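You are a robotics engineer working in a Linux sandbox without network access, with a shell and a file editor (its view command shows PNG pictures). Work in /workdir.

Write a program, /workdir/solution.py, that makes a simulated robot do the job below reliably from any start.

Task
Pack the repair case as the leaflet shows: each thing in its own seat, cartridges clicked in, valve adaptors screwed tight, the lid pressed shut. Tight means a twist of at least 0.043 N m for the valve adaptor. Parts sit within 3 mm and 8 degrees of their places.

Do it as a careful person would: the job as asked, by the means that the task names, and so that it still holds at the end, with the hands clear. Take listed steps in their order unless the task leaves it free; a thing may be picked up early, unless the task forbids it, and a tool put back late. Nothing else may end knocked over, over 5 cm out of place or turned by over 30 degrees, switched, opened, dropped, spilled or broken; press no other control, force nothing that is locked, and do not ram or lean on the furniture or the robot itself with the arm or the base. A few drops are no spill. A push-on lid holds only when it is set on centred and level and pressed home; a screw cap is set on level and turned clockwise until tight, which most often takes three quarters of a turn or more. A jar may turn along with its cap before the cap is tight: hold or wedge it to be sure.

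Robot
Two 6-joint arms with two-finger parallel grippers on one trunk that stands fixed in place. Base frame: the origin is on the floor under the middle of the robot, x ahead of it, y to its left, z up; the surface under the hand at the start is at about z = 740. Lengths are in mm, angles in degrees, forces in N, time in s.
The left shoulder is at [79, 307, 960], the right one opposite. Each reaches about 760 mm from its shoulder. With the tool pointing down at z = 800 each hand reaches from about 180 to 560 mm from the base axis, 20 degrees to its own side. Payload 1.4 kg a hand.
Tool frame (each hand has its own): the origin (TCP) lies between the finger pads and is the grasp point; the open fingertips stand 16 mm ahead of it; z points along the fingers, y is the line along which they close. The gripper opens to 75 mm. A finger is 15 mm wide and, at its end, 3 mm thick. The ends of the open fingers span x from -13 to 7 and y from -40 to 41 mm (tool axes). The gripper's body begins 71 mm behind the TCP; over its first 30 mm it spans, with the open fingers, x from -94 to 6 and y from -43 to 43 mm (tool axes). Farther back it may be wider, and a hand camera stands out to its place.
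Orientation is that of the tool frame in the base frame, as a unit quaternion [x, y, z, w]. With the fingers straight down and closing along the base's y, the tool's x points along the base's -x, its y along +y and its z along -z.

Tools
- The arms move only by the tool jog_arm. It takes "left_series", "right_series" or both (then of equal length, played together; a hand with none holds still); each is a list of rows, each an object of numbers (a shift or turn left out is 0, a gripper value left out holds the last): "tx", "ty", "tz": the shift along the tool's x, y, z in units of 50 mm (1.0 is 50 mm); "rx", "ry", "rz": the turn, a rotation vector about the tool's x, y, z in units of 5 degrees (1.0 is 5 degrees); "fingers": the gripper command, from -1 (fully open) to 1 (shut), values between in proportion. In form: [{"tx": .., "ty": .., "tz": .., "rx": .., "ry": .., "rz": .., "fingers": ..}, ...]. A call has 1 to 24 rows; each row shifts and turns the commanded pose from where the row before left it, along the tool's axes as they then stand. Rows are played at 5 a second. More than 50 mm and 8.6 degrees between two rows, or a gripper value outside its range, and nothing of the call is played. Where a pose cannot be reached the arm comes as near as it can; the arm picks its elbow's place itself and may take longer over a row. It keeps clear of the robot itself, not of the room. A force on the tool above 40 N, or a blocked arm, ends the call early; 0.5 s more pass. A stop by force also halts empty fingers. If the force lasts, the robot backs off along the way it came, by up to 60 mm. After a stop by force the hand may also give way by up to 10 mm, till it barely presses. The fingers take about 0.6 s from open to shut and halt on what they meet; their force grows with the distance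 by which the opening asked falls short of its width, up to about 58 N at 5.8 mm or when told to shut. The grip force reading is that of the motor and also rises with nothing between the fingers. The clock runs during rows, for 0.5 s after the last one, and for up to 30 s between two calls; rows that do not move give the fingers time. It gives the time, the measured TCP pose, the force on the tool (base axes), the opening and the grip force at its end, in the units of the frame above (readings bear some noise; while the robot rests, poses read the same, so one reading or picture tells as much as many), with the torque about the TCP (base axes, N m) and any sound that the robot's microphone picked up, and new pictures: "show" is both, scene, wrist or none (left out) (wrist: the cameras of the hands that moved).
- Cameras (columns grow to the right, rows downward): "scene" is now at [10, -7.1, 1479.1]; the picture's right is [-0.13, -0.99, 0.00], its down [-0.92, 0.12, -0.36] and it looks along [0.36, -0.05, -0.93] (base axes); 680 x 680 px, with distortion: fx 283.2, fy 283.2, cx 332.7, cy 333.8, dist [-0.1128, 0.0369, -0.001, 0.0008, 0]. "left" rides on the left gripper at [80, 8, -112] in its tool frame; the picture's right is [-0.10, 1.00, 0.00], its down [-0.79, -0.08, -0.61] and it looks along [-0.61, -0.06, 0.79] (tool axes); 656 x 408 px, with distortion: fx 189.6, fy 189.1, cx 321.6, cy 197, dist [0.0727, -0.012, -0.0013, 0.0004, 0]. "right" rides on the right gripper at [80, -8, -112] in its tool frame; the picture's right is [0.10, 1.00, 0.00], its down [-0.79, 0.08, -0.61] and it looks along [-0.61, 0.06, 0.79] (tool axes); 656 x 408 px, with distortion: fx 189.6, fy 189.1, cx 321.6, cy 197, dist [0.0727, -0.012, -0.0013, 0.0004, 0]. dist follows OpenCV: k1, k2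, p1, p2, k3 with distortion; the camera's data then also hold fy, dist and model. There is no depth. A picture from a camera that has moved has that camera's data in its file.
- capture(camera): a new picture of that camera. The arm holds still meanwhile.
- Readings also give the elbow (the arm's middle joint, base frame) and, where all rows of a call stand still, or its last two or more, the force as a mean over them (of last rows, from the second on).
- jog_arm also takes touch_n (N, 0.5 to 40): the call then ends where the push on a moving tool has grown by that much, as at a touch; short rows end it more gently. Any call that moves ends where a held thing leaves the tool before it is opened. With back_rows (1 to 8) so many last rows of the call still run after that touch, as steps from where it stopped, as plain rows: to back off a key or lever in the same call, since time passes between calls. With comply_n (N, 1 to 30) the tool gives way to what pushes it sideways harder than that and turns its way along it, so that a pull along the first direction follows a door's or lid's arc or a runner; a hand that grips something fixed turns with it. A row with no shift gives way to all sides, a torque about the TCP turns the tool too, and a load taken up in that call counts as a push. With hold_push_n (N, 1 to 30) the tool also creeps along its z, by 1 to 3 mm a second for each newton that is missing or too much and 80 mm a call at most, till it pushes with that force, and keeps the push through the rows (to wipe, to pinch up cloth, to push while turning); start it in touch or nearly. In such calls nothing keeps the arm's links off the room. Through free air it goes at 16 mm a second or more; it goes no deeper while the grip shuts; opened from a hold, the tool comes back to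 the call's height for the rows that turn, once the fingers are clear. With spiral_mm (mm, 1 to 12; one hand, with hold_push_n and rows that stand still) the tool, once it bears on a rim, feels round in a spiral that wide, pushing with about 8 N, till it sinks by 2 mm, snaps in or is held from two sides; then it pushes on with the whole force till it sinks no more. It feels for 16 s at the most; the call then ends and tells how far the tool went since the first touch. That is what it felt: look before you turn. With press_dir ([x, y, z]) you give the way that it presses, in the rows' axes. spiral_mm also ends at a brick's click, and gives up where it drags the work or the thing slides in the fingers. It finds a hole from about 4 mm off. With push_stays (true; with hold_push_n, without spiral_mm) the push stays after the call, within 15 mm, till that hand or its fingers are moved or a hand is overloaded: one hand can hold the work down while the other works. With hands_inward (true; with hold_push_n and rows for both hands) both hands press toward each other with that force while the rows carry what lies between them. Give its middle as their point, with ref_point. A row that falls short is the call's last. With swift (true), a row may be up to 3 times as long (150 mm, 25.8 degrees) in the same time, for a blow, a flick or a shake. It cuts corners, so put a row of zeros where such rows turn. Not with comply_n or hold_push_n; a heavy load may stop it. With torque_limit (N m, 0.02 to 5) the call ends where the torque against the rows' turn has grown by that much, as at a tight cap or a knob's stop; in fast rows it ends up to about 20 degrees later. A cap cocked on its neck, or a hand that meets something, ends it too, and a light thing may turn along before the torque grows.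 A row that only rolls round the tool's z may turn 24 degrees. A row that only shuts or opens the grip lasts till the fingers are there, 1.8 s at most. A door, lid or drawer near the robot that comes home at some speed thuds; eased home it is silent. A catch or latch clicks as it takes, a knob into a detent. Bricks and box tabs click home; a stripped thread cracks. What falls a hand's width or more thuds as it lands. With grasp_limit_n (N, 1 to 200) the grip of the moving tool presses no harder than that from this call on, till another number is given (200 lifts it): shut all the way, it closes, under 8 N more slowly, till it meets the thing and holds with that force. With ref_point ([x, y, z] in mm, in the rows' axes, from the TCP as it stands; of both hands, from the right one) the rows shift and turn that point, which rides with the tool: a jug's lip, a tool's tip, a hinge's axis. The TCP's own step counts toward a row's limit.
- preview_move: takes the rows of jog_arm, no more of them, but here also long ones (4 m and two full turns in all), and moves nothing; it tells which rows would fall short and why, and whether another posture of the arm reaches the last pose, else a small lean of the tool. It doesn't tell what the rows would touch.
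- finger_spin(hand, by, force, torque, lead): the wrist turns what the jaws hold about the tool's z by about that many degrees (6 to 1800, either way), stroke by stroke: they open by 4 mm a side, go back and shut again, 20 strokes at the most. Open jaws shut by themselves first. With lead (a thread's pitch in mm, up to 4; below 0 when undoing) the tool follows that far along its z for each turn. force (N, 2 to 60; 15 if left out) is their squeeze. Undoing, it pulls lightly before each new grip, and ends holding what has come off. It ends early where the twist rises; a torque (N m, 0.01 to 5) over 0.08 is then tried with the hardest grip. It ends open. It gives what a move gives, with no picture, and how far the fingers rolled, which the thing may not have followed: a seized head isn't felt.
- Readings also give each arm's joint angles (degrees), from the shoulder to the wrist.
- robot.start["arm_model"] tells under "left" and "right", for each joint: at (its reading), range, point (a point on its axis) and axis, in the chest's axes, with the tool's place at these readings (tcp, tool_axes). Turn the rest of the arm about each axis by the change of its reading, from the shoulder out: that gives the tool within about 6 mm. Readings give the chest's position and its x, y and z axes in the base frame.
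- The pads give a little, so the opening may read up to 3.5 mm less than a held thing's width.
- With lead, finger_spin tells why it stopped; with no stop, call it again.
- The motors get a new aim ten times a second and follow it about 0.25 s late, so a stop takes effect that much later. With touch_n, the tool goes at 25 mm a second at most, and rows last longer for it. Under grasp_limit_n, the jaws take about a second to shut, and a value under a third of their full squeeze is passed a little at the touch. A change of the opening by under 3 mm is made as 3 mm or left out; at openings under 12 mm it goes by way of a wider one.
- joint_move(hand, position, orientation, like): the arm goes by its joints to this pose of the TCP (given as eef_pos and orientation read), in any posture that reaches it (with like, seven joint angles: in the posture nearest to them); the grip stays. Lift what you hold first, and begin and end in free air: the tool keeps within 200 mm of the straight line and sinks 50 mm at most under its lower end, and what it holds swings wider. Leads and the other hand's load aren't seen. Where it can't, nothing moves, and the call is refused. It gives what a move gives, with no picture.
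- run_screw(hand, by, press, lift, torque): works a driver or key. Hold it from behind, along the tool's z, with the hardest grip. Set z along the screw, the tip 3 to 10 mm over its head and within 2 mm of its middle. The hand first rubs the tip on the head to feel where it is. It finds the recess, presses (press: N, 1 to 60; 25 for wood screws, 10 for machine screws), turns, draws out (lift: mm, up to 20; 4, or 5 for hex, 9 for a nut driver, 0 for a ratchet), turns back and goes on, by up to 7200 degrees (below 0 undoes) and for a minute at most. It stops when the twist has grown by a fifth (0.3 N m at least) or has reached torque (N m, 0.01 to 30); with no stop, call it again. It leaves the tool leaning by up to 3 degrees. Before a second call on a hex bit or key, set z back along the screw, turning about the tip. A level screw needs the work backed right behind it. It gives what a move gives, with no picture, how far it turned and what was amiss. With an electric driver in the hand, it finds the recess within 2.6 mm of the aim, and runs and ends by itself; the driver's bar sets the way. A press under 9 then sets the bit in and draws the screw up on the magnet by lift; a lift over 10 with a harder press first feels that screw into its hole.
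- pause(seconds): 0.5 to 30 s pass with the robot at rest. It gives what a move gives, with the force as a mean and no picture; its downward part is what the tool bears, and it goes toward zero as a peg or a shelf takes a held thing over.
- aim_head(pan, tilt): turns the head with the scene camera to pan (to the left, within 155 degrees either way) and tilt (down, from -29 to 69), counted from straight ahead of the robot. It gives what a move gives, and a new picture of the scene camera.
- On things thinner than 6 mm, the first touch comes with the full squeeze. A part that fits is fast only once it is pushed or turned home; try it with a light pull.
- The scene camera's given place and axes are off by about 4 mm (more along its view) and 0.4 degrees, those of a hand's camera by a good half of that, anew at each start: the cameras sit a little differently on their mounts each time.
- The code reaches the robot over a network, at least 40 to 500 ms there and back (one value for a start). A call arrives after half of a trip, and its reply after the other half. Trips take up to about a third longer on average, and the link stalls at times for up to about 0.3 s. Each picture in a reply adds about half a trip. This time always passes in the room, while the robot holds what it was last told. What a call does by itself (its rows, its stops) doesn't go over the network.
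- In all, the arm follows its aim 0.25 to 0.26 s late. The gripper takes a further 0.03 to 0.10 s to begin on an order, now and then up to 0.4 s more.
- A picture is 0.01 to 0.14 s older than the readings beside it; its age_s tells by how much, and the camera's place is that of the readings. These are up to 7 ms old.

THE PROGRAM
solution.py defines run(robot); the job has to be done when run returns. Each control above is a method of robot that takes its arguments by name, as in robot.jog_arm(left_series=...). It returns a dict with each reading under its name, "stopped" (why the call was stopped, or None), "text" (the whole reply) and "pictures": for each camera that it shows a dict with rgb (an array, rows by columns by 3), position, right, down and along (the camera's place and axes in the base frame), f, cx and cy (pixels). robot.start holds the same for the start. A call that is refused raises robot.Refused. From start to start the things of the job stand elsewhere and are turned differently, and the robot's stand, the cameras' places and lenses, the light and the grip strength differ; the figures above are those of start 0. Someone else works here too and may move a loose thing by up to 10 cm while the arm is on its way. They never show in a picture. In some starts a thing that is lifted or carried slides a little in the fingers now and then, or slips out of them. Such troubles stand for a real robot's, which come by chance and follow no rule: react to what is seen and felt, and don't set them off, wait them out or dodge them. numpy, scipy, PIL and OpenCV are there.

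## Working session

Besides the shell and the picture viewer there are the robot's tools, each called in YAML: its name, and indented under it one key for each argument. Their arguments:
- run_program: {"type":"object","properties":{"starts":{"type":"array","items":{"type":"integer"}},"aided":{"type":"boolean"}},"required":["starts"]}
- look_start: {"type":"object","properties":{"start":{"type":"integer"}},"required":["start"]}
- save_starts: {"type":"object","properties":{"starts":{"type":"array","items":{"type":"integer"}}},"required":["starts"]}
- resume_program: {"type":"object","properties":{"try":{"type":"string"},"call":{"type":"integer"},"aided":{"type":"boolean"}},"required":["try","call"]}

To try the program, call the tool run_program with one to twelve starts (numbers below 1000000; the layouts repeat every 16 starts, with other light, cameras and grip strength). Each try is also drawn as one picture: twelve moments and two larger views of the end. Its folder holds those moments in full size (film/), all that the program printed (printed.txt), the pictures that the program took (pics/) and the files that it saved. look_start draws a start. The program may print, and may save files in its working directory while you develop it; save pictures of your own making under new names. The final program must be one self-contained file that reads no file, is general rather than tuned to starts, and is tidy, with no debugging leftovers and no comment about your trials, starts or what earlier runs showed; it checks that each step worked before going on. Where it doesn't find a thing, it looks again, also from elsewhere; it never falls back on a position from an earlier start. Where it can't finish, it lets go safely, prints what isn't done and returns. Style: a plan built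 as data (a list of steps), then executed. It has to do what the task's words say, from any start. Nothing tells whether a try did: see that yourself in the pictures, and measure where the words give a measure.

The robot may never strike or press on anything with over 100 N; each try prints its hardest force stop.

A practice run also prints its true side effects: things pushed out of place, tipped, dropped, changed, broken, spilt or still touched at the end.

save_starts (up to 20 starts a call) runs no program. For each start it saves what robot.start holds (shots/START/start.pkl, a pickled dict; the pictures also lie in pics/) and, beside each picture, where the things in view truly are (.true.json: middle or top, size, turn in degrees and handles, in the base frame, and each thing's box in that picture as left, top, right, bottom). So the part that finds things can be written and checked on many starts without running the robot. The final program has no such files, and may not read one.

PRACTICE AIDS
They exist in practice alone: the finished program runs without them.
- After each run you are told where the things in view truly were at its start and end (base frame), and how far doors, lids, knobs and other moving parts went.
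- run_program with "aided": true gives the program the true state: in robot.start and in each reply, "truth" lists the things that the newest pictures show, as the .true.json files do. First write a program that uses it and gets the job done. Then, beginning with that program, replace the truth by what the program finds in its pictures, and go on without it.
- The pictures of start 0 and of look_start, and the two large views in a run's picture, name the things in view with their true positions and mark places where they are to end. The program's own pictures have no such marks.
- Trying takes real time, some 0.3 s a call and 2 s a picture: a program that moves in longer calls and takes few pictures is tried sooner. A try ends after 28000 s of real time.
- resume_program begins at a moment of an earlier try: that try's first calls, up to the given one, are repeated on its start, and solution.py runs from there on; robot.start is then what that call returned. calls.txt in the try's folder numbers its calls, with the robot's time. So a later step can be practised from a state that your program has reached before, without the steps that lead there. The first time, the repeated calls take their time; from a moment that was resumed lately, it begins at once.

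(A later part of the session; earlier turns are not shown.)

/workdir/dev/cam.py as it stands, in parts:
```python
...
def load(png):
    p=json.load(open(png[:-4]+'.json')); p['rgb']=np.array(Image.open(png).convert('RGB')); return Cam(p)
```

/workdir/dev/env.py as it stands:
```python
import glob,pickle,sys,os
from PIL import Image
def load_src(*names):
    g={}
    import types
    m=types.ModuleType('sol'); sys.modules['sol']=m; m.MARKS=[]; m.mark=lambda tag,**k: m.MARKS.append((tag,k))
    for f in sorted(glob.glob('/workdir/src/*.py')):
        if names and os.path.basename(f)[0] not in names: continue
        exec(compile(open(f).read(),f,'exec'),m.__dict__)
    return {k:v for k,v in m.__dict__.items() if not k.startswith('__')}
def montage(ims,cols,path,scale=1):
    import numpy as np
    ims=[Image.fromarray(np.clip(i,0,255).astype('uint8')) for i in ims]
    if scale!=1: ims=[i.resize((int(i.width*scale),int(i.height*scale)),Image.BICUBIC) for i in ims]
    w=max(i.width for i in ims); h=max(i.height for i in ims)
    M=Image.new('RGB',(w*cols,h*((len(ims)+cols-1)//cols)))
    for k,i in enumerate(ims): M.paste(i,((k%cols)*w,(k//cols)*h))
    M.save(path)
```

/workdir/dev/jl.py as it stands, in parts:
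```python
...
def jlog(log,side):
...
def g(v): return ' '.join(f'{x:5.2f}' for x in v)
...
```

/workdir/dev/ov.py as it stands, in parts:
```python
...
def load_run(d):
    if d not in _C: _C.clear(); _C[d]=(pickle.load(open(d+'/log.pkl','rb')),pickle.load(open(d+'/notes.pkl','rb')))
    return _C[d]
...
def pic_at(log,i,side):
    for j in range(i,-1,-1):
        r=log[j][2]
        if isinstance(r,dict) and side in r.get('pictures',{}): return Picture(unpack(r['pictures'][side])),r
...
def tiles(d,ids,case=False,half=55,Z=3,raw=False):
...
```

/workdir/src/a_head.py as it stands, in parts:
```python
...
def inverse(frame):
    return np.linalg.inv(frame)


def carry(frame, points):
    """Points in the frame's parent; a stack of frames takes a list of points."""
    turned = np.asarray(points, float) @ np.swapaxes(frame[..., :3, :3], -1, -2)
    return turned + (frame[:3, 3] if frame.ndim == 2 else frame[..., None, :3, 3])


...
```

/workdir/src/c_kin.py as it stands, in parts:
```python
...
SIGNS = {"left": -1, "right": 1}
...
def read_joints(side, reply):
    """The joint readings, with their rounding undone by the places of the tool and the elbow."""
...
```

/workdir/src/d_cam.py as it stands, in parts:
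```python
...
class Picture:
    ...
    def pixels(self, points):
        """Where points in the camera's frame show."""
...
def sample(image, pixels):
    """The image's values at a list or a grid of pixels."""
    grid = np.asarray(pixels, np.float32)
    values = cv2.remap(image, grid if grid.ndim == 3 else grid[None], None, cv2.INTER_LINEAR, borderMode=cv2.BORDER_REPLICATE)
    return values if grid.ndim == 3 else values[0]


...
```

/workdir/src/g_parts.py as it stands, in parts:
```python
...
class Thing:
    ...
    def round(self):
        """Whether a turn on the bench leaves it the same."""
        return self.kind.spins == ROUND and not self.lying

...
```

View /workdir/v/j4.png

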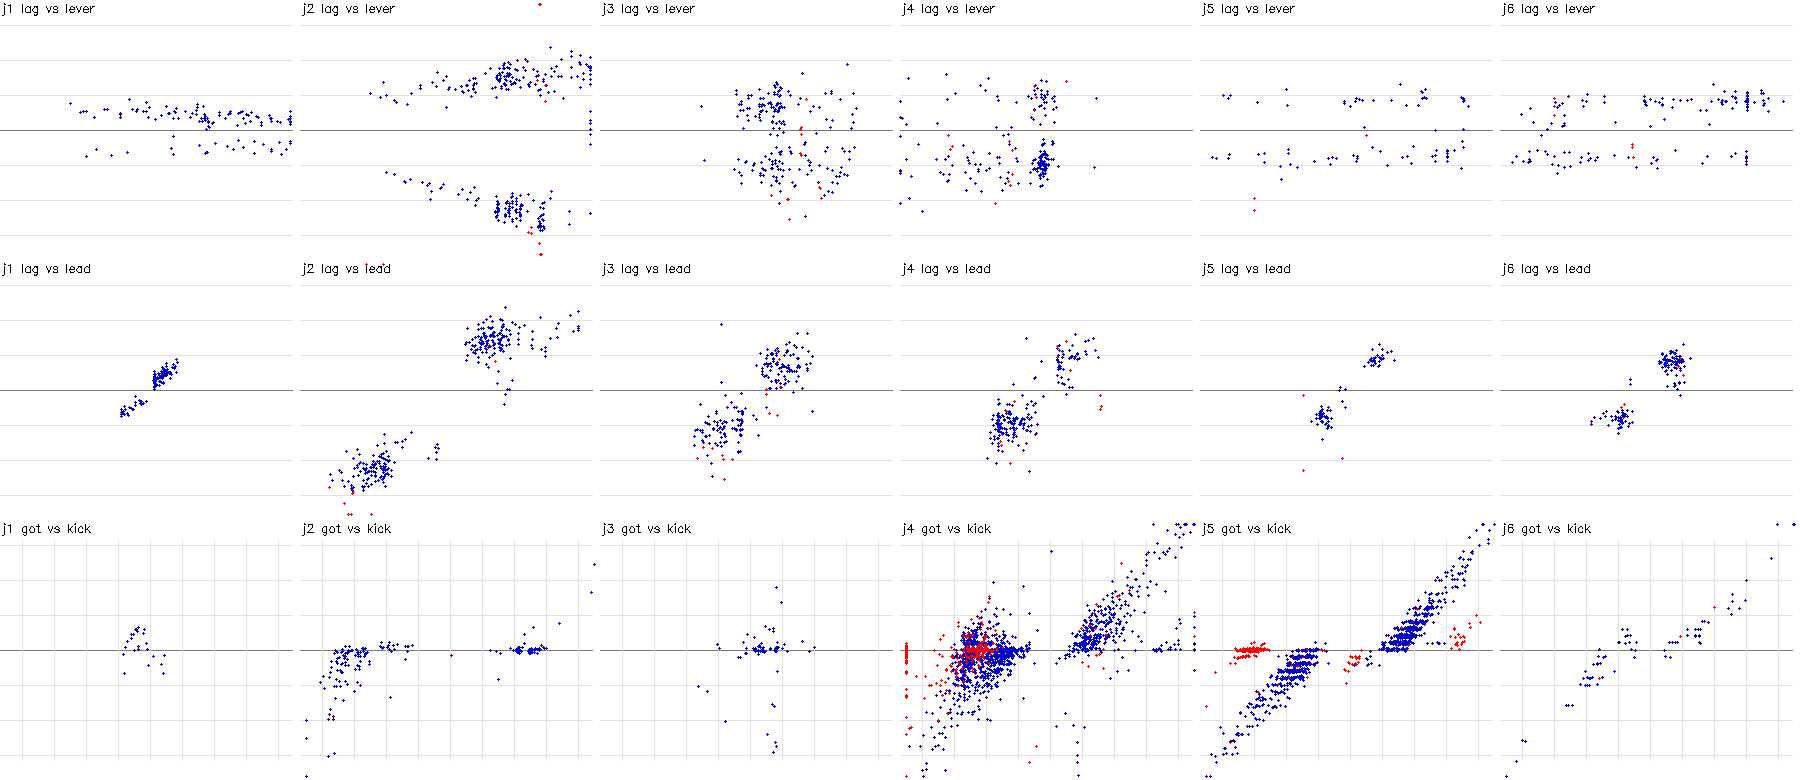

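```bash
cd /workdir/dev; cat > k3.py <<'E'
from jl import *
F,N=pickle.load(open('k1.pkl','rb'))
rows=[]
for f in N:
    k=f['A'][0]-f['q']; got=f['q1']-f['q']
    if abs(f['A'][0,3]-f['A'][1,3])<.1 or f['held']=='lid': continue
    pred=np.sign(k[3])*max(abs(k[3])-1.05,0)/2.7
    if abs(k[3])<3: rows.append((f['q'][2],got[3]-pred,got[2],got[1],k[3],f['d'],f['i'],f['q'][1:4].sum(),f['q'][5],(f['A'][1]-f['q'])[2],(f['A'][1]-f['q'])[1],f['q'][3]))
R=np.array([r[:5]+r[7:] for r in rows])
for lo,hi in ((0,40),(40,50),(50,55),(55,60),(60,65),(65,70),(70,80),(80,100),(100,180)):
    s=(R[:,0]>=lo)&(R[:,0]<hi)
    if s.sum()>3: print(lo,hi,s.sum(),'err med %.2f iqr-sd %.2f  sd %.2f | j3 sd %.2f j2 sd %.2f corr34 %.2f'%(np.median(R[s,1]),np.subtract(*np.percentile(R[s,1],[75,25]))/1.35,R[s,1].std(),R[s,2].std(),R[s,3].std(),np.corrcoef(R[s,1],R[s,2])[0,1]))
import collections
c=collections.defaultdict(list)
for r in rows: c[r[5],r[6]//100].append(r)
for k,v in c.items():
    if len(v)>20: print(k,len(v),'elbow %.0f j4 %.0f pitch %.0f err %.2f sd %.2f j3sd %.2f aim3 %.2f aim2 %.2f'%(np.median([x[0] for x in v]),np.median([x[11] for x in v]),np.median([x[7] for x in v]),np.median([x[1] for x in v]),np.std([x[1] for x in v]),np.std([x[2] for x in v]),np.median([x[9] for x in v]),np.median([x[10] for x in v])))
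E
python3 k3.py
```

```text
0 40 34 err med -0.31 iqr-sd 0.90  sd 0.81 | j3 sd 0.51 j2 sd 0.12 corr34 -0.19
40 50 20 err med 0.38 iqr-sd 0.23  sd 0.37 | j3 sd 0.26 j2 sd 0.06 corr34 -0.29
50 55 7 err med -0.01 iqr-sd 0.18  sd 0.24 | j3 sd 0.15 j2 sd 0.33 corr34 -0.49
55 60 206 err med 0.07 iqr-sd 0.16  sd 0.17 | j3 sd 0.09 j2 sd 0.09 corr34 -0.37
60 65 111 err med 0.04 iqr-sd 0.12  sd 0.19 | j3 sd 0.05 j2 sd 0.10 corr34 -0.20
65 70 33 err med 0.09 iqr-sd 0.14  sd 0.16 | j3 sd 0.10 j2 sd 0.15 corr34 -0.13
70 80 92 err med 0.11 iqr-sd 0.15  sd 0.16 | j3 sd 0.04 j2 sd 0.02 corr34 -0.26
80 100 317 err med 0.19 iqr-sd 0.23  sd 0.24 | j3 sd 0.17 j2 sd 0.08 corr34 0.15
100 180 398 err med 0.44 iqr-sd 0.22  sd 0.25 | j3 sd 0.04 j2 sd 0.18 corr34 -0.14
('019_start0', 1) 25 elbow 85 j4 38 pitch 168 err 0.12 sd 0.11 j3sd 0.03 aim3 0.01 aim2 -0.16
('019_start0', 2) 35 elbow 84 j4 39 pitch 169 err 0.16 sd 0.17 j3sd 0.02 aim3 -0.43 aim2 0.44
('019_start0', 4) 26 elbow 87 j4 35 pitch 166 err 0.18 sd 0.09 j3sd 0.07 aim3 -0.34 aim2 0.37
('019_start2', 2) 47 elbow 70 j4 51 pitch 175 err 0.06 sd 0.15 j3sd 0.03 aim3 -0.17 aim2 0.08
('019_start2', 3) 29 elbow 70 j4 52 pitch 175 err 0.08 sd 0.15 j3sd 0.04 aim3 -0.15 aim2 0.01
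('019_start2', 4) 27 elbow 65 j4 56 pitch 178 err 0.01 sd 0.18 j3sd 0.06 aim3 -0.05 aim2 -0.36
('019_start2', 5) 43 elbow 64 j4 66 pitch 187 err 0.03 sd 0.21 j3sd 0.03 aim3 -0.14 aim2 -0.33
('019_start4', 3) 26 elbow 60 j4 44 pitch 163 err 0.12 sd 0.13 j3sd 0.07 aim3 -0.12 aim2 0.36
('019_start4', 8) 44 elbow 91 j4 46 pitch 179 err 0.19 sd 0.06 j3sd 0.01 aim3 -0.03 aim2 -0.30
('019_start4', 10) 22 elbow 107 j4 38 pitch 178 err 0.31 sd 0.16 j3sd 0.02 aim3 0.12 aim2 -1.12
('019_start4', 11) 24 elbow 115 j4 36 pitch 179 err 0.47 sd 0.15 j3sd 0.02 aim3 0.12 aim2 -1.40
('019_start4', 12) 23 elbow 93 j4 44 pitch 180 err 0.62 sd 0.16 j3sd 0.14 aim3 0.48 aim2 -1.60
('019_start4', 13) 71 elbow 97 j4 46 pitch 179 err 0.47 sd 0.14 j3sd 0.04 aim3 0.17 aim2 -1.22
('019_start4', 14) 82 elbow 117 j4 37 pitch 179 err 0.51 sd 0.14 j3sd 0.02 aim3 0.00 aim2 -0.82
('019_start4', 15) 65 elbow 116 j4 38 pitch 180 err 0.55 sd 0.16 j3sd 0.05 aim3 0.37 aim2 -1.12
('019_start4', 16) 70 elbow 116 j4 37 pitch 179 err 0.49 sd 0.16 j3sd 0.05 aim3 0.18 aim2 -0.94
('019_start4', 17) 53 elbow 117 j4 36 pitch 179 err 0.42 sd 0.70 j3sd 0.17 aim3 0.06 aim2 -1.14
('019_start4', 4) 26 elbow 61 j4 45 pitch 163 err 0.17 sd 0.15 j3sd 0.09 aim3 -0.27 aim2 0.21
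('019_start4', 5) 31 elbow 58 j4 46 pitch 164 err 0.12 sd 0.18 j3sd 0.10 aim3 -0.56 aim2 0.21
('019_start5', 2) 25 elbow 58 j4 62 pitch 180 err -0.00 sd 0.20 j3sd 0.10 aim3 0.06 aim2 -0.17
('019_start5', 3) 43 elbow 58 j4 62 pitch 180 err 0.02 sd 0.14 j3sd 0.10 aim3 -0.10 aim2 -0.11
('019_start5', 4) 42 elbow 65 j4 61 pitch 183 err 0.03 sd 0.13 j3sd 0.06 aim3 -0.23 aim2 -0.24
('019_start5', 5) 35 elbow 58 j4 62 pitch 180 err 0.07 sd 0.13 j3sd 0.09 aim3 0.25 aim2 -0.36
```

```bash
cd /workdir/dev; cat > k4.py <<'E'
from jl import *
import collections
c=collections.defaultdict(list)
for d in ['018_start10','019_start0','019_start2','019_start5']:
    log=pickle.load(open(f'../runs/{d}/log.pkl','rb'))
    for side in SIGNS:
        L=jlog(log,side)
        for (i,q,A,q1,r),(i2,_,A2,q2,r2) in zip(L,L[1:]):
            if i2==i+1 and len(A2)==1 and r2.get('pictures') and np.abs(A2[0]-A[-1]).max()<1e-6:
                kind='nudge' if len(A)==2 else 'follow' if len(A)>6 else 'still' if len(A)==1 else 'x'
                c[kind,'<62' if q1[2]<62 else '62-75' if q1[2]<75 else '>75'].append(q2-q1)
for k in sorted(c): v=np.array(c[k]); print(k,len(v),'rms',g(np.sqrt((v**2).mean(0))),'| med abs',g(np.median(np.abs(v),0)))
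E
python3 k4.py; python3 jl.py ../runs/019_start5 236 262 | cut -c1-150
```

```text
('follow', '62-75') 127 rms  0.02  0.03  0.07  0.06  0.02  0.04 | med abs  0.01  0.01  0.01  0.01  0.00  0.00
('follow', '<62') 171 rms  0.02  0.11  0.10  0.15  0.03  0.03 | med abs  0.01  0.01  0.01  0.01  0.00  0.00
('follow', '>75') 785 rms  0.02  0.02  0.04  0.04  0.03  0.04 | med abs  0.01  0.01  0.01  0.01  0.00  0.00
('nudge', '62-75') 41 rms  0.01  0.01  0.02  0.02  0.03  0.02 | med abs  0.00  0.01  0.01  0.01  0.00  0.00
('nudge', '<62') 68 rms  0.02  0.02  0.05  0.08  0.03  0.02 | med abs  0.01  0.01  0.01  0.01  0.00  0.00
('nudge', '>75') 38 rms  0.02  0.01  0.02  0.03  0.02  0.03 | med abs  0.01  0.00  0.00  0.00  0.00  0.00
('still', '62-75') 5 rms  0.00  0.02  0.03  0.03  0.04  0.00 | med abs  0.00  0.02  0.02  0.02  0.00  0.00
('still', '<62') 27 rms  0.02  0.03  0.11  0.10  0.02  0.02 | med abs  0.00  0.00  0.00  0.00  0.00  0.00
('still', '>75') 39 rms  0.01  0.01  0.05  0.02  0.02  0.02 | med abs  0.00  0.00  0.00  0.00  0.00  0.00
('x', '62-75') 1 rms  0.00  0.01  0.00  0.00  0.00  0.00 | med abs  0.00  0.01  0.00  0.00  0.00  0.00
('x', '<62') 8 rms  0.02  0.02  0.17  0.04  0.04  0.01 | med abs  0.01  0.01  0.04  0.02  0.00  0.00
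('x', '>75') 7 rms  0.01  0.01  0.02  0.02  0.04  0.05 | med abs  0.00  0.00  0.01  0.01  0.00  0.00
236 l 7 pk -0.02  4.09 -0.50  0.08 -0.09  0.11 |end -0.02  0.82 -0.50  0.08 -0.09  0.11 |got  0.11  0.27 -0.16  0.06  0.09  0.01 | z 760.9 q [ -16.   
237 l 1 pk -0.03  0.07 -0.27  0.16 -0.08 -0.00 |end -0.03  0.07 -0.27  0.16 -0.08 -0.00 |got -0.02  0.04 -0.12  0.15  0.00 -0.01 | z 761.0 
238 l 4 pk -0.00  0.03 -0.15  0.01 -0.09  0.01 |end -0.00  0.03 -0.15  0.01 -0.09  0.01 |got  0.01 -0.02 -0.01 -0.00 -0.00 -0.00 | z 761.2 
239 l 7 pk -0.03 -3.39 -0.17  0.03 -0.09  0.01 |end -0.03 -1.03 -0.11  0.01 -0.08  0.00 |got  0.01 -1.18  0.15 -0.15 -0.00  0.01 | z 770.3 
240 l 9 pk -0.38 -3.90 -3.62  5.68 -0.08 -0.80 |end -0.07 -1.57 -2.53  5.25 -0.08  0.02 |got  0.01 -1.55 -2.73  5.10  0.00 -0.00 | z 794.7 
241 l 1 pk -0.08 -0.02  0.20  0.15 -0.08  0.02 |end -0.08 -0.02  0.20  0.15 -0.08  0.02 |got  0.01  0.05 -0.09  0.09 -0.01 -0.00 | z 794.6 
242 l 24 pk 48.29 -4.72 -4.53  5.62 -2.99 35.77 |end 48.29  1.65  0.99 -3.98 -2.21 35.77 |got 48.09  0.35  0.34 -3.03 -2.31 35.10 | z 789.2 
243 l 1 pk -0.18 -0.37  0.21 -0.60  0.10 -0.16 |end -0.18 -0.37  0.21 -0.60  0.10 -0.16 |got -0.12  0.01 -0.07 -0.07  0.01  0.00 | z 789.4 
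244 l 1 pk -0.06 -0.38  0.28 -0.53  0.09 -0.17 |end -0.06 -0.38  0.28 -0.53  0.09 -0.17 |got  0.01 -0.01 -0.00  0.00 -0.00  0.00 | z 789.5 
245 l 2 pk -0.07 -0.39  0.32 -2.72  0.09 -0.17 |end -0.07 -0.39  0.31 -0.61  0.09 -0.16 |got  0.03 -0.10  0.11 -0.89 -0.01  0.00 | z 789.6 
246 l 2 pk -0.10 -0.29  0.19  0.29  1.76 -0.17 |end -0.09 -0.29  0.19  0.29  0.22 -0.17 |got -0.04  0.01  0.01  0.01  0.22  0.00 | z 789.6 
247 l 2 pk -0.05 -0.29  0.15  0.30 -1.58 -0.17 |end -0.05 -0.28  0.15  0.30 -0.24 -0.17 |got -0.01 -0.01 -0.01 -0.01 -0.29 -0.00 | z 789.5 
248 l 1 pk -0.04 -0.28  0.16  0.30  0.05 -0.17 |end -0.04 -0.28  0.16  0.30  0.05 -0.17 |got -0.00  0.01  0.00 -0.01 -0.00 -0.00 | z 789.4 
249 l 2 pk -0.04 -0.30  0.19  1.05  0.05 -0.17 |end -0.04 -0.30  0.19  0.26  0.05 -0.17 |got -0.02 -0.03  0.06  0.07  0.01 -0.01 | z 789.4 
250 l 11 pk -0.02  3.56  0.14  0.19  0.04 -0.16 |end -0.02  2.01  0.13  0.19  0.03 -0.16 |got -0.00  1.92 -0.15  0.13  0.10  0.00 | z 774.8 
251 l 1 pk -0.02  0.09  0.29  0.06 -0.07 -0.17 |end -0.02  0.09  0.29  0.06 -0.07 -0.17 |got  0.00  0.00  0.00  0.00  0.00  0.00 | z 774.8 
252 l 7 pk -0.02 -3.98  0.37  0.07 -0.08 -0.17 |end -0.01 -1.57  0.37  0.02 -0.07 -0.17 |got  0.02 -2.11  0.38 -0.23 -0.12 -0.00 | z 789.9 
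253 l 1 pk -0.03  0.53 -0.01  0.24  0.04 -0.17 |end -0.03  0.53 -0.01  0.24  0.04 -0.17 |got -0.01  0.08 -0.08  0.05 -0.00  0.01 | z 789.7 
254 l 2 pk -0.02  0.47  0.07 -1.29 -1.52 -0.17 |end -0.02  0.46  0.07 -0.15 -0.25 -0.17 |got -0.08 -0.00 -0.00 -0.20 -0.30 -0.00 | z 789.5 
255 l 2 pk  0.06  0.45  0.11 -0.81 -1.22 -0.17 |end  0.06  0.45  0.11  0.04 -0.17 -0.17 |got  0.01 -0.06  0.12 -0.09 -0.11  0.00 | z 789.4 
256 l 2 pk  0.06  0.51  0.01 -0.85 -0.06 -0.16 |end  0.06  0.51  0.01 -0.00 -0.06 -0.16 |got  0.06  0.08 -0.08  0.02  0.01 -0.01 | z 789.0 
257 l 2 pk -0.00  0.42  0.11 -0.03  1.85 -0.15 |end  0.00  0.41  0.11 -0.03  0.24 -0.14 |got  0.02  0.00  0.03  0.04  0.30  0.01 | z 789.1 
258 l 2 pk -0.02  0.41  0.08 -1.09 -0.06 -0.15 |end -0.02  0.40  0.08 -0.05 -0.06 -0.15 |got -0.10  0.01 -0.02 -0.03 -0.00 -0.01 | z 789.0 
259 l 2 pk  0.09  0.40  0.09 -0.01 -1.85 -0.13 |end  0.09  0.40  0.09 -0.01 -0.39 -0.13 |got  0.07 -0.02  0.02  0.03 -0.29  0.00 | z 788.9 
260 l 2 pk  0.02  0.41  0.08 -1.14  1.73 -0.13 |end  0.02  0.41  0.06 -0.01  0.21 -0.13 |got  0.01  0.05 -0.07  0.02  0.20  0.00 | z 788.9 
261 l 2 pk  0.01  0.36  0.14 -1.14  0.01 -0.14 |end  0.01  0.36  0.13  0.02  0.01 -0.14 |got -0.00  0.05 -0.09  0.04  0.01  0.01 | z 788.9 
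262 l 1 pk  0.02  0.31  0.22 -0.01  0.00 -0.14 |end  0.02  0.31  0.22 -0.01  0.00 -0.14 |got -0.00  0.01 -0.02  0.07  0.00 -0.01 | z 788.9 
```

```bash
cd /workdir/dev; cat > k5.py <<'E'
from jl import *
log=pickle.load(open('../runs/019_start5/log.pkl','rb'))
for i in range(253,264):
    r=log[i][2]; s='left'; q=read_joints(s,r)
    p=r.get('pictures',{}).get(s)
    print(i,r[s+'_joint angles'],r[s+'_eef_pos'],r[s+'_orientation'],r[s+'_elbow'],g(q),'' if not p else np.round(p['position'],2))
E
python3 k5.py
```

```text
253 [32.2, 60.1, 0.0, 57.7, 62.5, 89.0, -71.9] [485.7, 78.1, 789.7] [0.789, 0.615, -0.009, 0.0] [270.9, 168.0, 1092.0] 32.18 60.07 57.71 62.53 89.00 -71.89 [515.  155.  901.6]
254 [32.1, 60.1, 0.0, 57.7, 62.3, 88.7, -71.9] [486.3, 77.5, 789.5] [0.788, 0.616, -0.011, 0.003] [270.9, 168.0, 1092.0] 32.10 60.07 57.71 62.33 88.70 -71.90 
255 [32.1, 60.0, 0.0, 57.8, 62.2, 88.6, -71.9] [486.0, 77.2, 789.4] [0.788, 0.616, -0.012, 0.003] [270.9, 168.0, 1092.0] 32.11 60.00 57.83 62.24 88.59 -71.89 
256 [32.2, 60.1, 0.0, 57.8, 62.3, 88.6, -71.9] [486.0, 76.7, 789.0] [0.788, 0.616, -0.012, 0.003] [270.9, 168.0, 1092.0] 32.17 60.09 57.76 62.26 88.60 -71.91 
257 [32.2, 60.1, 0.0, 57.8, 62.3, 88.9, -71.9] [486.0, 77.5, 789.1] [0.789, 0.615, -0.009, 0.003] [270.9, 167.1, 1091.9] 32.19 60.09 57.79 62.30 88.91 -71.90 
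258 [32.1, 60.1, 0.0, 57.8, 62.3, 88.9, -71.9] [486.6, 78.1, 789.0] [0.788, 0.616, -0.01, 0.002] [270.9, 167.8, 1092.1] 32.09 60.11 57.77 62.26 88.90 -71.91 
259 [32.2, 60.1, 0.0, 57.8, 62.3, 88.6, -71.9] [485.7, 77.0, 788.9] [0.788, 0.616, -0.012, 0.003] [270.9, 167.8, 1092.1] 32.16 60.09 57.79 62.29 88.61 -71.90 
260 [32.2, 60.1, 0.0, 57.7, 62.3, 88.8, -71.9] [486.1, 77.4, 788.9] [0.788, 0.615, -0.01, 0.002] [271.1, 166.9, 1091.1] 32.17 60.14 57.72 62.31 88.81 -71.90 
261 [32.2, 60.2, 0.0, 57.6, 62.3, 88.8, -71.9] [486.2, 77.4, 788.9] [0.788, 0.616, -0.01, 0.002] [271.1, 166.9, 1091.1] 32.16 60.19 57.63 62.34 88.82 -71.89 
262 [32.2, 60.2, 0.0, 57.6, 62.4, 88.8, -71.9] [486.1, 77.5, 788.9] [0.788, 0.616, -0.01, 0.002] [271.1, 166.9, 1091.1] 32.16 60.20 57.61 62.41 88.82 -71.90 [515.3 154.7 900.6]
263 [32.2, 61.8, 0.0, 57.7, 62.3, 88.9, -71.9] [481.4, 80.2, 775.6] [0.789, 0.615, -0.015, -0.013] [274.2, 164.9, 1084.9] 32.21 61.81 57.74 62.34 88.90 -71.89 
```

```bash
cd /workdir; ls start0 start0/pics pics v | head -80; grep -i -m3 lid truths.txt | cut -c1-300; ls runs/019_start2 runs/018_start13; grep -i lid runs/019_start2/printed.txt | tail -5 | cut -c1-400
```

```text
pics:

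start0:
pics

start0/pics:
000_left.json
000_left.png
000_right.json
000_right.png
000_scene.json
000_scene.png

v:
a.png
an6.png
b.png
j4.png
lay.png
lay2.png
ov.png
ov0.png
ov1.png
ov2.png
ov3.png
p.png
p_019_start0.png
p_019_start2.png
p_019_start4.png
runs/018_start13:
calls.txt
film.png
notes.pkl
printed.txt
solution.py

runs/019_start2:
calls.txt
film
film.png
log.pkl
notes.pkl
pics
printed.txt
solution.py
press on lid: the lid cannot be brought over its seat
press on lid: the lid cannot be brought over its seat
```

View /workdir/runs/019_start2/film.png

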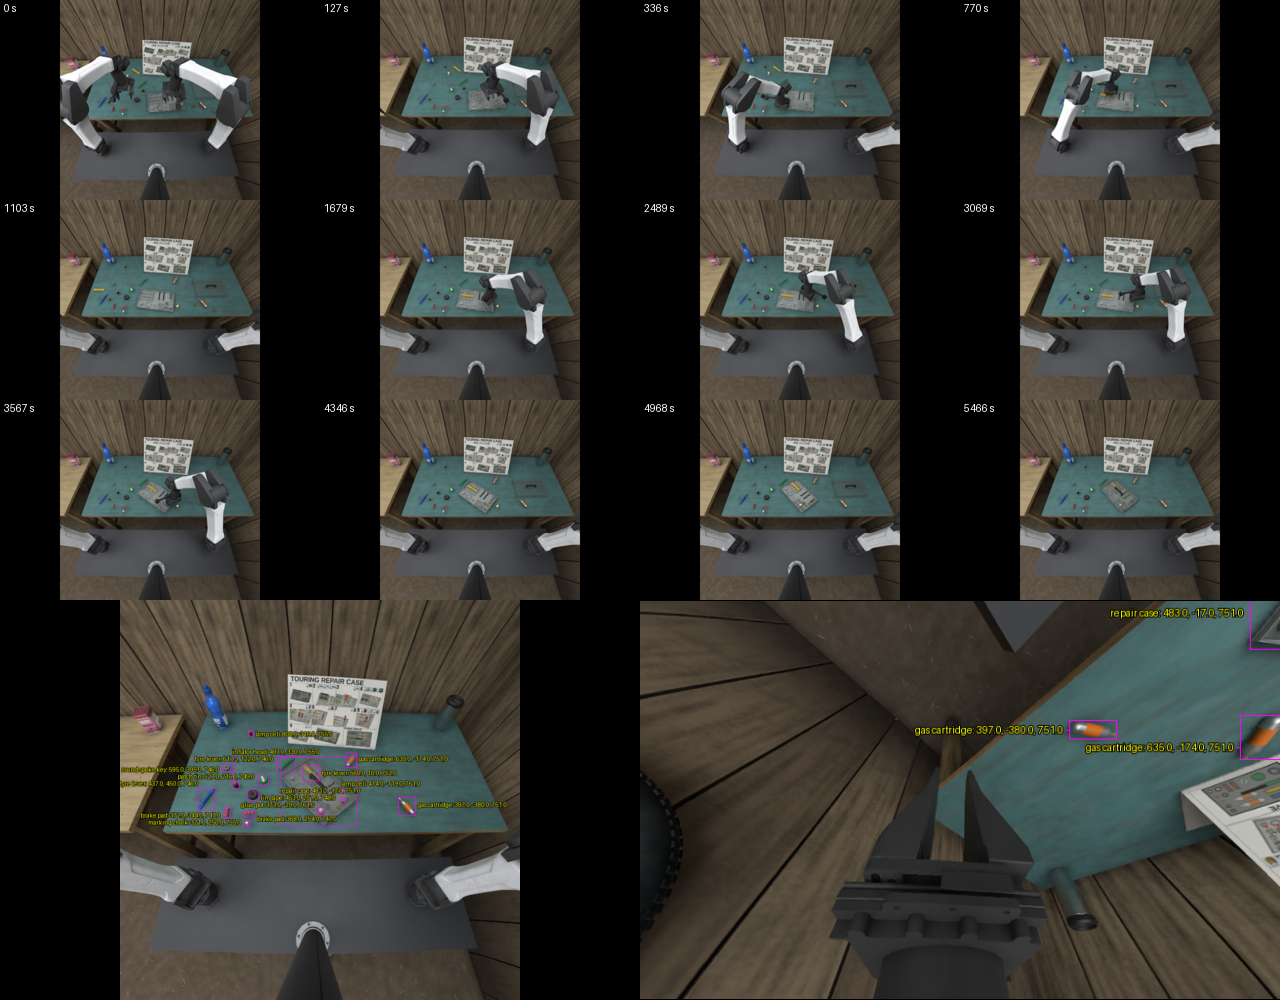

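```bash
cd /workdir/dev; cat > q1.py <<'E'
from ov import *
log,notes=load_run('../runs/019_start2')
last=None
for i,(n,k,r) in enumerate(log):
    if isinstance(r,dict) and r.get('truth'):
        T={t['name']:t for t in r['truth']}
        L=[t for t in r['truth'] if 'lid' in t['name']]; C=[t for t in r['truth'] if 'case' in t['name'] and 'lid' not in t['name']]
        if i==0: print(r['truth'][0],L,C)
        if L and C and i>1350:
            s=(np.round(L[0].get('middle',L[0].get('top')),0).tolist())
            if s!=last: print(i,L[0].get('middle'),L[0].get('size'),L[0].get('turn_deg',L[0].get('turn')),C[0].get('middle'),end=' | ' if i%2 else '\n')
            last=s
E
python3 q1.py | cut -c1-900 | (head -3; tail -12)
```

```text
{'name': 'repair case', 'centre': [435.0, -79.0, 751.0], 'size': [288.0, 174.0, 22.0], 'yaw': -85.0, 'tilt': 0, 'foot_top_z': [740.0, 762.0]} [] [{'name': 'repair case', 'centre': [435.0, -79.0, 751.0], 'size': [288.0, 174.0, 22.0], 'yaw': -85.0, 'tilt': 0, 'foot_top_z': [740.0, 762.0]}]
```

```bash
cd /workdir/dev; cat > q1.py <<'E'
from ov import *
log,notes=load_run('../runs/019_start2')
for t in log[0][2]['truth']: print({k:v for k,v in t.items() if k not in('box',)})
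print([t['name'] for t in log[-1][2]['truth']])
E
python3 q1.py | cut -c1-200; grep -n -i "lid" ../truths.txt | head -3 | cut -c1-200; head -c 1200 ../truths.txt; ls ../shots/0 ../shots/0/pics
```

```text
{'name': 'repair case', 'centre': [435.0, -79.0, 751.0], 'size': [288.0, 174.0, 22.0], 'yaw': -85.0, 'tilt': 0, 'foot_top_z': [740.0, 762.0]}
{'name': 'tyre lever', 'centre': [437.0, 450.0, 746.0], 'size': [104.0, 16.0, 13.0], 'yaw': -23.0, 'tilt': 0, 'foot_top_z': [740.0, 753.0]}
{'name': 'tyre lever', 'centre': [784.0, 196.0, 746.0], 'size': [104.0, 16.0, 13.0], 'yaw': -132.0, 'tilt': 0, 'foot_top_z': [740.0, 753.0]}
{'name': 'tyre lever', 'centre': [617.0, 122.0, 746.0], 'size': [104.0, 16.0, 13.0], 'yaw': -41.0, 'tilt': 0, 'foot_top_z': [740.0, 753.0]}
{'name': 'rim tape', 'centre': [453.0, 158.0, 748.0], 'size': [42.0, 42.0, 16.0], 'yaw': 125.0, 'tilt': 0, 'foot_top_z': [740.0, 756.0]}
{'name': 'patch tin', 'centre': [527.0, 216.0, 749.0], 'size': [39.0, 39.0, 17.0], 'yaw': 26.0, 'tilt': 0, 'foot_top_z': [740.0, 757.0]}
{'name': 'round spoke key', 'centre': [595.0, 395.0, 746.0], 'size': [30.0, 30.0, 12.0], 'yaw': -148.0, 'tilt': 0, 'foot_top_z': [740.0, 752.0]}
{'name': 'brake pad', 'centre': [372.0, 344.0, 747.0], 'size': [11.0, 42.0, 15.0], 'yaw': 89.0, 'tilt': 0, 'foot_top_z': [740.0, 755.0]}
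{'name': 'brake pad', 'centre': [368.0, 254.0, 747.0], 'size': [11.0, 42.0, 15.0], 'yaw': 7.0, 'tilt': 0, 'foot_top_z': [740.0, 755.0]}
{'name': 'glue pot', 'centre': [709.0, 264.0, 755.0], 'size': [20.0, 20.0, 31.0], 'yaw': -32.0, 'tilt': 0, 'foot_top_z': [740.0, 771.0]}
{'name': 'marking chalk', 'centre': [321.0, 250.0, 755.0], 'size': [12.0, 12.0, 30.0], 'yaw': -70.0, 'tilt': 0, 'foot_top_z': [740.0, 770.0]}
{'name': 'inflator head', 'centre': [542.0, 109.0, 755.0], 'size': [21.0, 21.0, 30.0], 'yaw': -119.0, 'tilt': 0, 'foot_top_z': [740.0, 770.0]}
{'name': 'lamp cell', 'centre': [432.0, 389.0, 755.0], 'size': [12.0, 12.0, 30.0], 'yaw': -122.0, 'tilt': 0, 'foot_top_z': [740.0, 770.0]}
{'name': 'gas cartridge', 'centre': [635.0, -174.0, 751.0], 'size': [88.0, 22.0, 22.0], 'yaw': -32.0, 'tilt': 0, 'foot_top_z': [740.0, 762.0]}
{'name': 'gas cartridge', 'centre': [397.0, -380.0, 751.0], 'size': [88.0, 22.0, 22.0], 'yaw': 32.0, 'tilt': 0, 'foot_top_z': [740.0, 762.0]}
{'name': 'valve adaptor', 'centre': [385.0, -305.0, 747.0], 'size': [15.0, 15.0, 20.0], 'yaw': -136.0, 'tilt': 90, 'foot_top_z': [740.0, 755.0]}
['repair case', 'tyre lever', 'tyre lever', 'tyre lever', 'rim tape', 'patch tin', 'round spoke key', 'brake pad', 'brake pad', 'glue pot', 'marking chalk', 'inflator head', 'lamp cell', 'lamp cell', 
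start 0
    brake pad [354.0, 31.0, 747.0] [11.0, 42.0, 15.0] 178.0 0 [740.0, 755.0] {}
    brake pad [421.0, 160.0, 747.0] [11.0, 42.0, 15.0] -96.0 0 [740.0, 755.0] {}
    gas cartridge [371.0, -470.0, 751.0] [88.0, 22.0, 22.0] 134.0 0 [740.0, 762.0] {}
    gas cartridge [411.0, -623.0, 751.0] [88.0, 22.0, 22.0] -11.0 0 [740.0, 762.0] {}
    glue pot [307.0, -202.0, 755.0] [20.0, 20.0, 31.0] -69.0 0 [740.0, 771.0] {}
    inflator head [311.0, -53.0, 755.0] [21.0, 21.0, 30.0] 30.0 0 [740.0, 770.0] {}
    lamp cell [301.0, -1.0, 755.0] [12.0, 12.0, 30.0] -160.0 0 [740.0, 770.0] {}
    lamp cell [610.0, -92.0, 755.0] [12.0, 12.0, 30.0] -157.0 0 [740.0, 770.0] {}
    marking chalk [517.0, 265.0, 755.0] [12.0, 12.0, 30.0] -29.0 0 [740.0, 770.0] {}
    patch tin [436.0, 14.0, 749.0] [39.0, 39.0, 17.0] -72.0 0 [740.0, 757.0] {}
    repair case [453.0, -204.0, 751.0] [288.0, 174.0, 22.0] -90.0 0 [740.0, 762.0] {}
    rim tape [595.0, 21.0, 748.0] [42.0, 42.0, 16.0] -33.0 0 [740.0, 756.0] {}
    round spoke key [589.0, 93.0, 746.0] [30.0, 30.0, 12.0] 84.0 0 [740.0, 752.0] {}
    tyre lever [338.0, 217.0, 746.0] [104.0, 16.0, 13.0] 47.0 0 [740.0, 753.0] {}
    tyre lever [526.0, 114.0, 746.../shots/0:
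pics
start.pkl

../shots/0/pics:
000_left.json
000_left.png
000_left.true.json
000_right.json
000_right.png
000_right.true.json
000_scene.json
000_scene.png
000_scene.true.json
```

```bash
cd /workdir/dev; cat > q2.py <<'E'
from ov import *
log,notes=load_run('../runs/019_start2')
b=[i for t,i,k in notes if t=='begin' and 'lid' in k['kind']][0]
sel=[(t,i,k) for t,i,k in notes if i>=b]
for t,i,k in sel[-46:]:
    print(t,i,{a:(np.round(v,1).tolist() if not isinstance(v,(str,bool)) else v) for a,v in k.items() if a in('gap','off','score','change','lean','rise','opening','tips','why')})
names=set()
for n,k,r in log:
    if isinstance(r,dict):
        for t in r.get('truth') or []:
            if t['name'] not in names and t['size'][0]>200: print(t)
            names.add(t['name'])
print(names)
E
python3 q2.py | cut -c1-220
```

```text
case 2112 {'score': 0.8, 'change': [0.3, 1.4, 0.1, -0.2, -0.1, -0.1]}
held 2112 {}
over 2112 {'gap': 2.0, 'change': [0.0, 0.3, 0.0, -0.8, 0.6, 0.0], 'lean': 0.2}
case 2121 {'score': 0.8, 'change': [-0.1, -0.9, -0.3, 0.2, 0.0, 0.1]}
held 2121 {}
over 2121 {'gap': 0.4, 'change': [0.0, 0.1, 0.0, -0.9, -0.1, 0.0], 'lean': 0.1}
case 2131 {'score': 0.8, 'change': [0.2, 0.4, -0.0, -0.1, -0.1, -0.1]}
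held 2131 {}
over 2131 {'gap': 1.1, 'change': [0.0, 0.1, 0.0, -0.5, 0.2, 0.0], 'lean': 0.1}
trouble 2140 {'why': 'the lid cannot be brought over its seat'}
follow 2152 {'score': 0.9, 'change': [-3.6, -0.9, 0.0, -0.0, 0.1, -0.6]}
find 2152 {}
find 2152 {}
find 2152 {}
find 2152 {}
find 2152 {}
find 2152 {}
find 2152 {}
find 2152 {}
find 2152 {}
find 2152 {}
find 2152 {}
find 2152 {}
find 2152 {}
plan 2152 {}
find 2155 {}
thing 2155 {'score': 0.9}
touch 2158 {'rise': -0.8, 'lean': 15.1}
thing 2159 {'score': 0.8}
shut 2164 {'opening': 13.7, 'off': [1.2, -0.3], 'tips': 40.1}
load 2167 {'score': 0.8}
case 2170 {'score': 0.8, 'change': [3.2, 2.0, 0.1, 0.0, 0.0, 0.5]}
case 2172 {'score': 0.8, 'change': [0.1, -2.0, -0.2, -0.0, 0.0, 0.1]}
held 2172 {}
over 2172 {'gap': 6.8, 'change': [0.0, 1.2, 0.0, -1.7, -3.7, 0.3], 'lean': 1.2}
case 2177 {'score': 0.8, 'change': [-0.2, -0.5, -0.0, -0.0, 0.0, 0.2]}
held 2177 {}
over 2177 {'gap': 6.8, 'change': [0.0, 1.4, 0.0, -0.1, -0.5, 0.1], 'lean': 1.1}
case 2182 {'score': 0.7, 'change': [0.4, 0.7, 0.4, 0.1, -0.0, -0.2]}
sunk 2182 {'lean': 13.3, 'gap': -10.6, 'off': [-2.1, 0.7, -8.4, -1.0, 0.2, 0.0]}
held 2182 {}
case 2191 {'score': 0.8, 'change': [0.1, 1.1, -0.3, 0.1, -0.1, -0.1]}
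packed 2191 {'score': 0.9, 'off': [-3.0, 0.2, -1.5]}
state 2191 {}
begin 2191 {}
state 2194 {}
{'name': 'repair case', 'centre': [435.0, -79.0, 751.0], 'size': [288.0, 174.0, 22.0], 'yaw': -85.0, 'tilt': 0, 'foot_top_z': [740.0, 762.0]}
{'glue pot', 'repair case', 'marking chalk', 'round spoke key', 'inflator head', 'gas cartridge', 'lamp cell', 'patch tin', 'tyre lever', 'rim tape', 'brake pad', 'valve adaptor'}
```

```bash
cd /workdir/dev; ls ../runs/019_start2/pics | tail -12; cat > q3.py <<'E'
from ov import *
log,notes=load_run('../runs/019_start2')
ims=[]
for i in (2155,2177,2182,2191):
    P,r=pic_at(log,i,'right'); im=P.rgb[:260].astype(np.float32)
    im=cv2.resize(im,None,fx=1.5,fy=1.5,interpolation=cv2.INTER_CUBIC)
    m=cv2.GaussianBlur(im,(0,0),12); im=np.clip(110+(im-m)*3.2+(m-90)*.6,0,255)
    ims.append(im)
montage(ims,2,'../v/ov.png')
E
python3 q3.py
```

```text
983_right.json
983_right.png
985_right.json
985_right.png
987_right.json
987_right.png
989_right.json
989_right.png
995_right.json
995_right.png
998_right.json
998_right.png
```

View /workdir/v/ov.png

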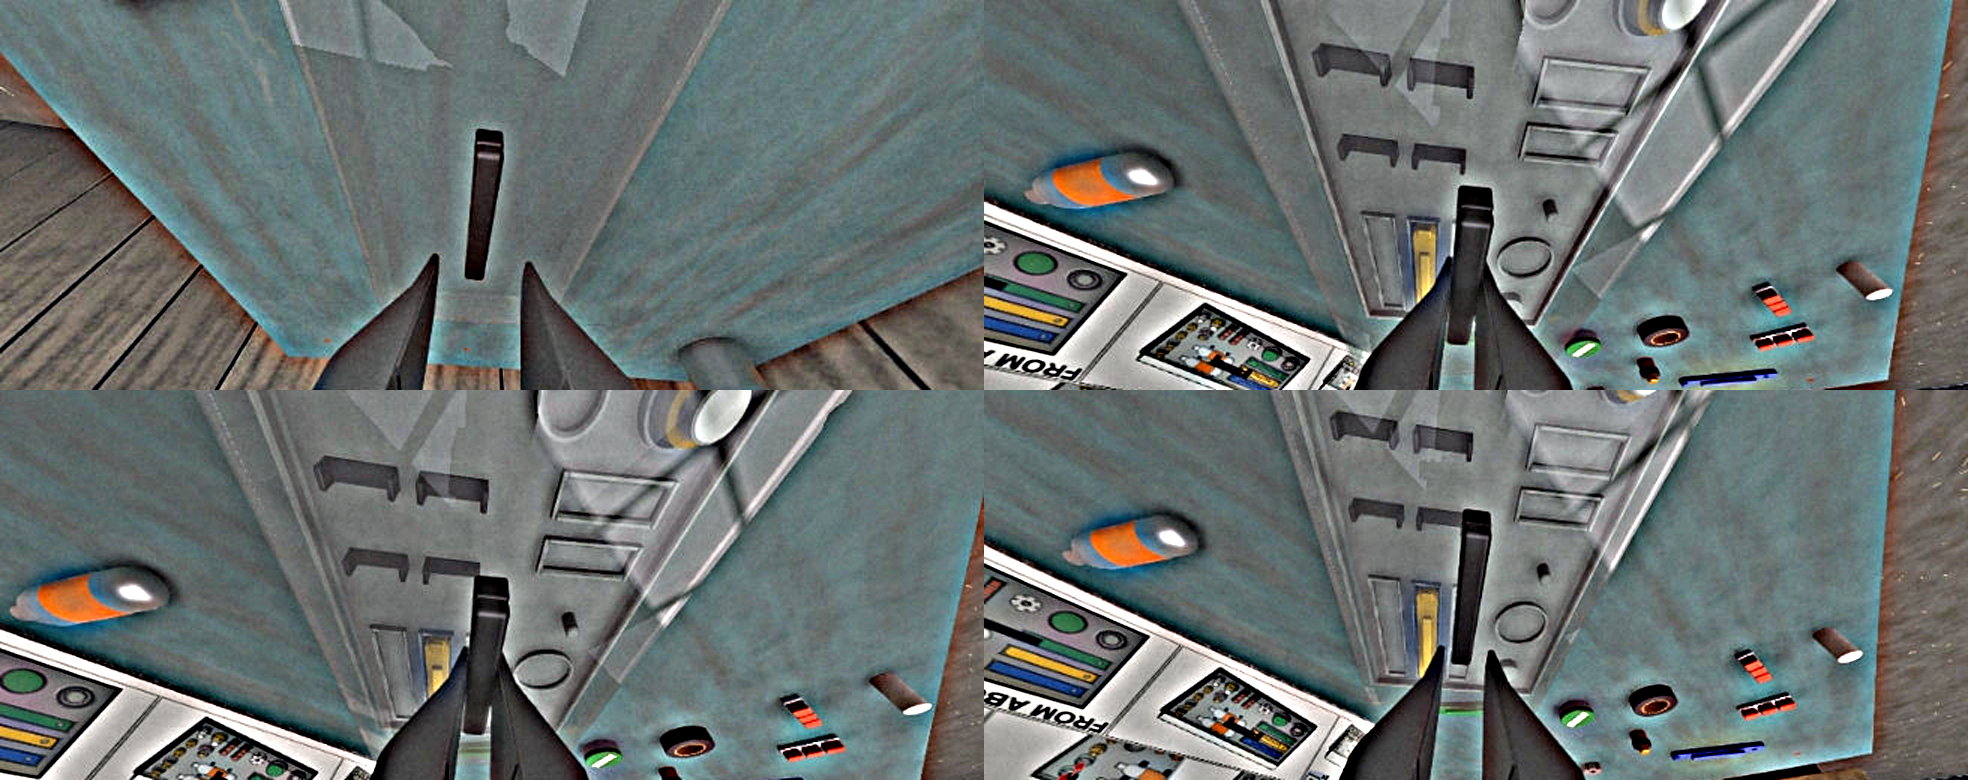

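```bash
cd /workdir/dev; cat > q4.py <<'E'
from ov import *
log,notes=load_run('../runs/019_start2')
for i in list(range(2157,2159))+list(range(2177,2192)):
    n,k,r=log[i]; print(i,len(k.get('right_series',[])),r['right_eef_pos'],r['right_orientation'],r['right_ft_force'],[l for l in r['text'].split('\n') if 'heard' in l or 'sound' in l])
for run in ('018_start13','018_start10','018_start3','018_start7'):
    N=pickle.load(open(f'../runs/{run}/notes.pkl','rb'))
    b=[i for t,i,k in N if t=='load' and k['kind']=='lid']
    if b: print(run,[(t,i,np.round(k['off'],1).tolist(),round(float(k.get('gap',0)),1)) for t,i,k in N if i>=b[0] and t in('sunk','packed')][:8])
E
python3 q4.py | cut -c1-600; grep -rn "281" ../runs/*/printed.txt ../truths.txt 2>/dev/null| grep -i lid | head -3 | cut -c1-200; grep -l -i lid ../shots/*/pics/*.true.json | head
```

```text
2157 7 [536.1, -463.2, 795.5] [0.666, 0.737, -0.083, 0.08] [-4.7, 1.0, 0.8] []
2158 1 [537.2, -463.5, 797.6] [0.666, 0.736, -0.082, 0.082] [-3.7, 1.4, -0.6] []
2177 1 [483.4, -19.5, 827.1] [-0.367, 0.921, 0.064, 0.111] [-5.5, -2.8, -1.9] []
2178 2 [483.3, -19.3, 827.0] [-0.367, 0.921, 0.066, 0.112] [-6.0, -3.8, -1.6] []
2179 2 [483.0, -19.2, 827.0] [-0.367, 0.921, 0.066, 0.111] [-6.4, -4.2, -2.1] []
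2180 2 [483.0, -19.0, 827.0] [-0.367, 0.921, 0.065, 0.111] [-3.2, -1.8, -2.0] []
2181 11 [482.4, -20.7, 807.2] [-0.366, 0.923, 0.062, 0.1] [-1.8, -1.1, -0.4] []
2182 1 [482.4, -20.7, 807.3] [-0.367, 0.923, 0.062, 0.1] [-2.6, -0.8, -0.9] []
2183 6 [481.5, -21.7, 802.9] [-0.367, 0.923, 0.058, 0.097] [-3.5, -1.9, 10.0] []
2184 3 [482.9, -21.5, 804.7] [-0.367, 0.923, 0.058, 0.1] [-2.5, -1.4, 0.2] []
2185 6 [480.8, -22.0, 801.4] [-0.368, 0.923, 0.057, 0.094] [-6.4, -4.1, 18.2] []
2186 3 [482.7, -20.6, 804.8] [-0.367, 0.923, 0.059, 0.099] [-5.2, -2.2, 0.9] []
2187 6 [479.9, -21.4, 799.1] [-0.369, 0.923, 0.057, 0.091] [-6.9, -3.4, 24.4] ['heard: snap']
2188 5 [481.9, -19.8, 803.6] [-0.368, 0.923, 0.058, 0.097] [-5.1, -3.5, 0.4] []
2189 1 [481.6, -19.3, 803.6] [-0.368, 0.923, 0.058, 0.096] [-6.4, -3.9, -0.4] []
2190 20 [485.7, -18.2, 856.7] [-0.368, 0.921, 0.06, 0.11] [3.7, 2.9, 1.7] []
2191 1 [485.0, -18.8, 855.7] [-0.368, 0.922, 0.06, 0.108] [2.3, 2.4, 2.8] []
018_start13 [('sunk', 143, [1.5, -0.1, -7.4, 0.2, -0.6, 0.1], -9.2), ('sunk', 158, [-1.8, 0.9, -9.1, 0.1, 0.1, 0.2], -9.5)]
018_start3 []
```

```bash
cd /workdir/dev; cat > q5.py <<'E'
from ov import *
for run in ('019_start0','019_start2','019_start4','019_start5','018_start13','018_start10'):
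    N=pickle.load(open(f'../runs/{run}/notes.pkl','rb')); kind=None; out=[]
    for t,i,k in N:
        if t=='thing': kind=k['kind']
        if t=='touch': out.append(('L' if kind=='lid' else '')+'%.1f'%k['rise'])
    print(run,' '.join(out))
log,notes=load_run('../runs/019_start2')
k=[k for t,i,k in notes if t=='packed' and i==2191][0]
P,r=pic_at(log,2191,'right'); P.camera=k['camera']; case=k['case']
# rectified strips: for each height h, sample along the long edges
im=P.rgb.astype(np.float32).mean(2)
def prof(side,z,ys):
    xs=np.linspace(-120,120,200); X,Y=np.meshgrid(xs,ys*side); pts=carry(inverse(P.camera)@case,np.stack([X,Y,0*X+z],-1).reshape(-1,3))
    px=P.pixels(pts).reshape(*X.shape,2); ok=(px[...,0]>2)&(px[...,0]<653)&(px[...,1]>2)&(px[...,1]<175)
    v=sample(im,px.astype(np.float32)); col=ok.all(0); return v[:,col]
ys=np.arange(60,125,.25); tiles=[]
for side in(1,-1):
    v=prof(side,40.7,ys); v=v-cv2.GaussianBlur(v,(0,0),14); t=np.clip(128+v*7,0,255).astype(np.uint8); t=cv2.cvtColor(cv2.resize(t,(400,780)),cv2.COLOR_GRAY2RGB)
    for y in range(60,125,5): cv2.putText(t,str(y),(0,int((y-60)*12)+4),0,.4,(255,255,0))
    tiles.append(t)
print('eye in case',carry(inverse(case),P.camera[:3,3]))
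montage(tiles,2,'../v/ov.png')
E
python3 q5.py
```

```text
019_start0 4.6 -2.3 -2.0 -3.2 -2.6 1.1 -1.3 4.5 -1.2 -4.8 -8.4 -0.9 0.6
019_start2 2.9 2.4 0.5 0.3 1.6 2.8 1.2 -0.8 4.3 0.2 -1.7 1.9 1.7 2.2 L0.2 L1.0 L-0.8
019_start4 1.4 0.4 1.6 -0.1 -0.5 -1.6 -2.8 0.4 -1.4 1.5 1.7 1.4 2.1 0.1 2.7 1.3 -1.8 -2.4 -1.1 -0.2 -0.2 0.1 0.2 2.2 L-2.3
019_start5 1.6 2.4 3.6 -0.2 -2.2 -3.0 2.1 0.9 2.8 2.8 0.8 0.8 3.5 4.1 -1.4 2.4 L2.4 L2.2 L2.3
018_start13 -1.6 2.2 L1.8
018_start10 -4.0 -17.6 4.6
eye in case [103.5   9.9 201. ]
```

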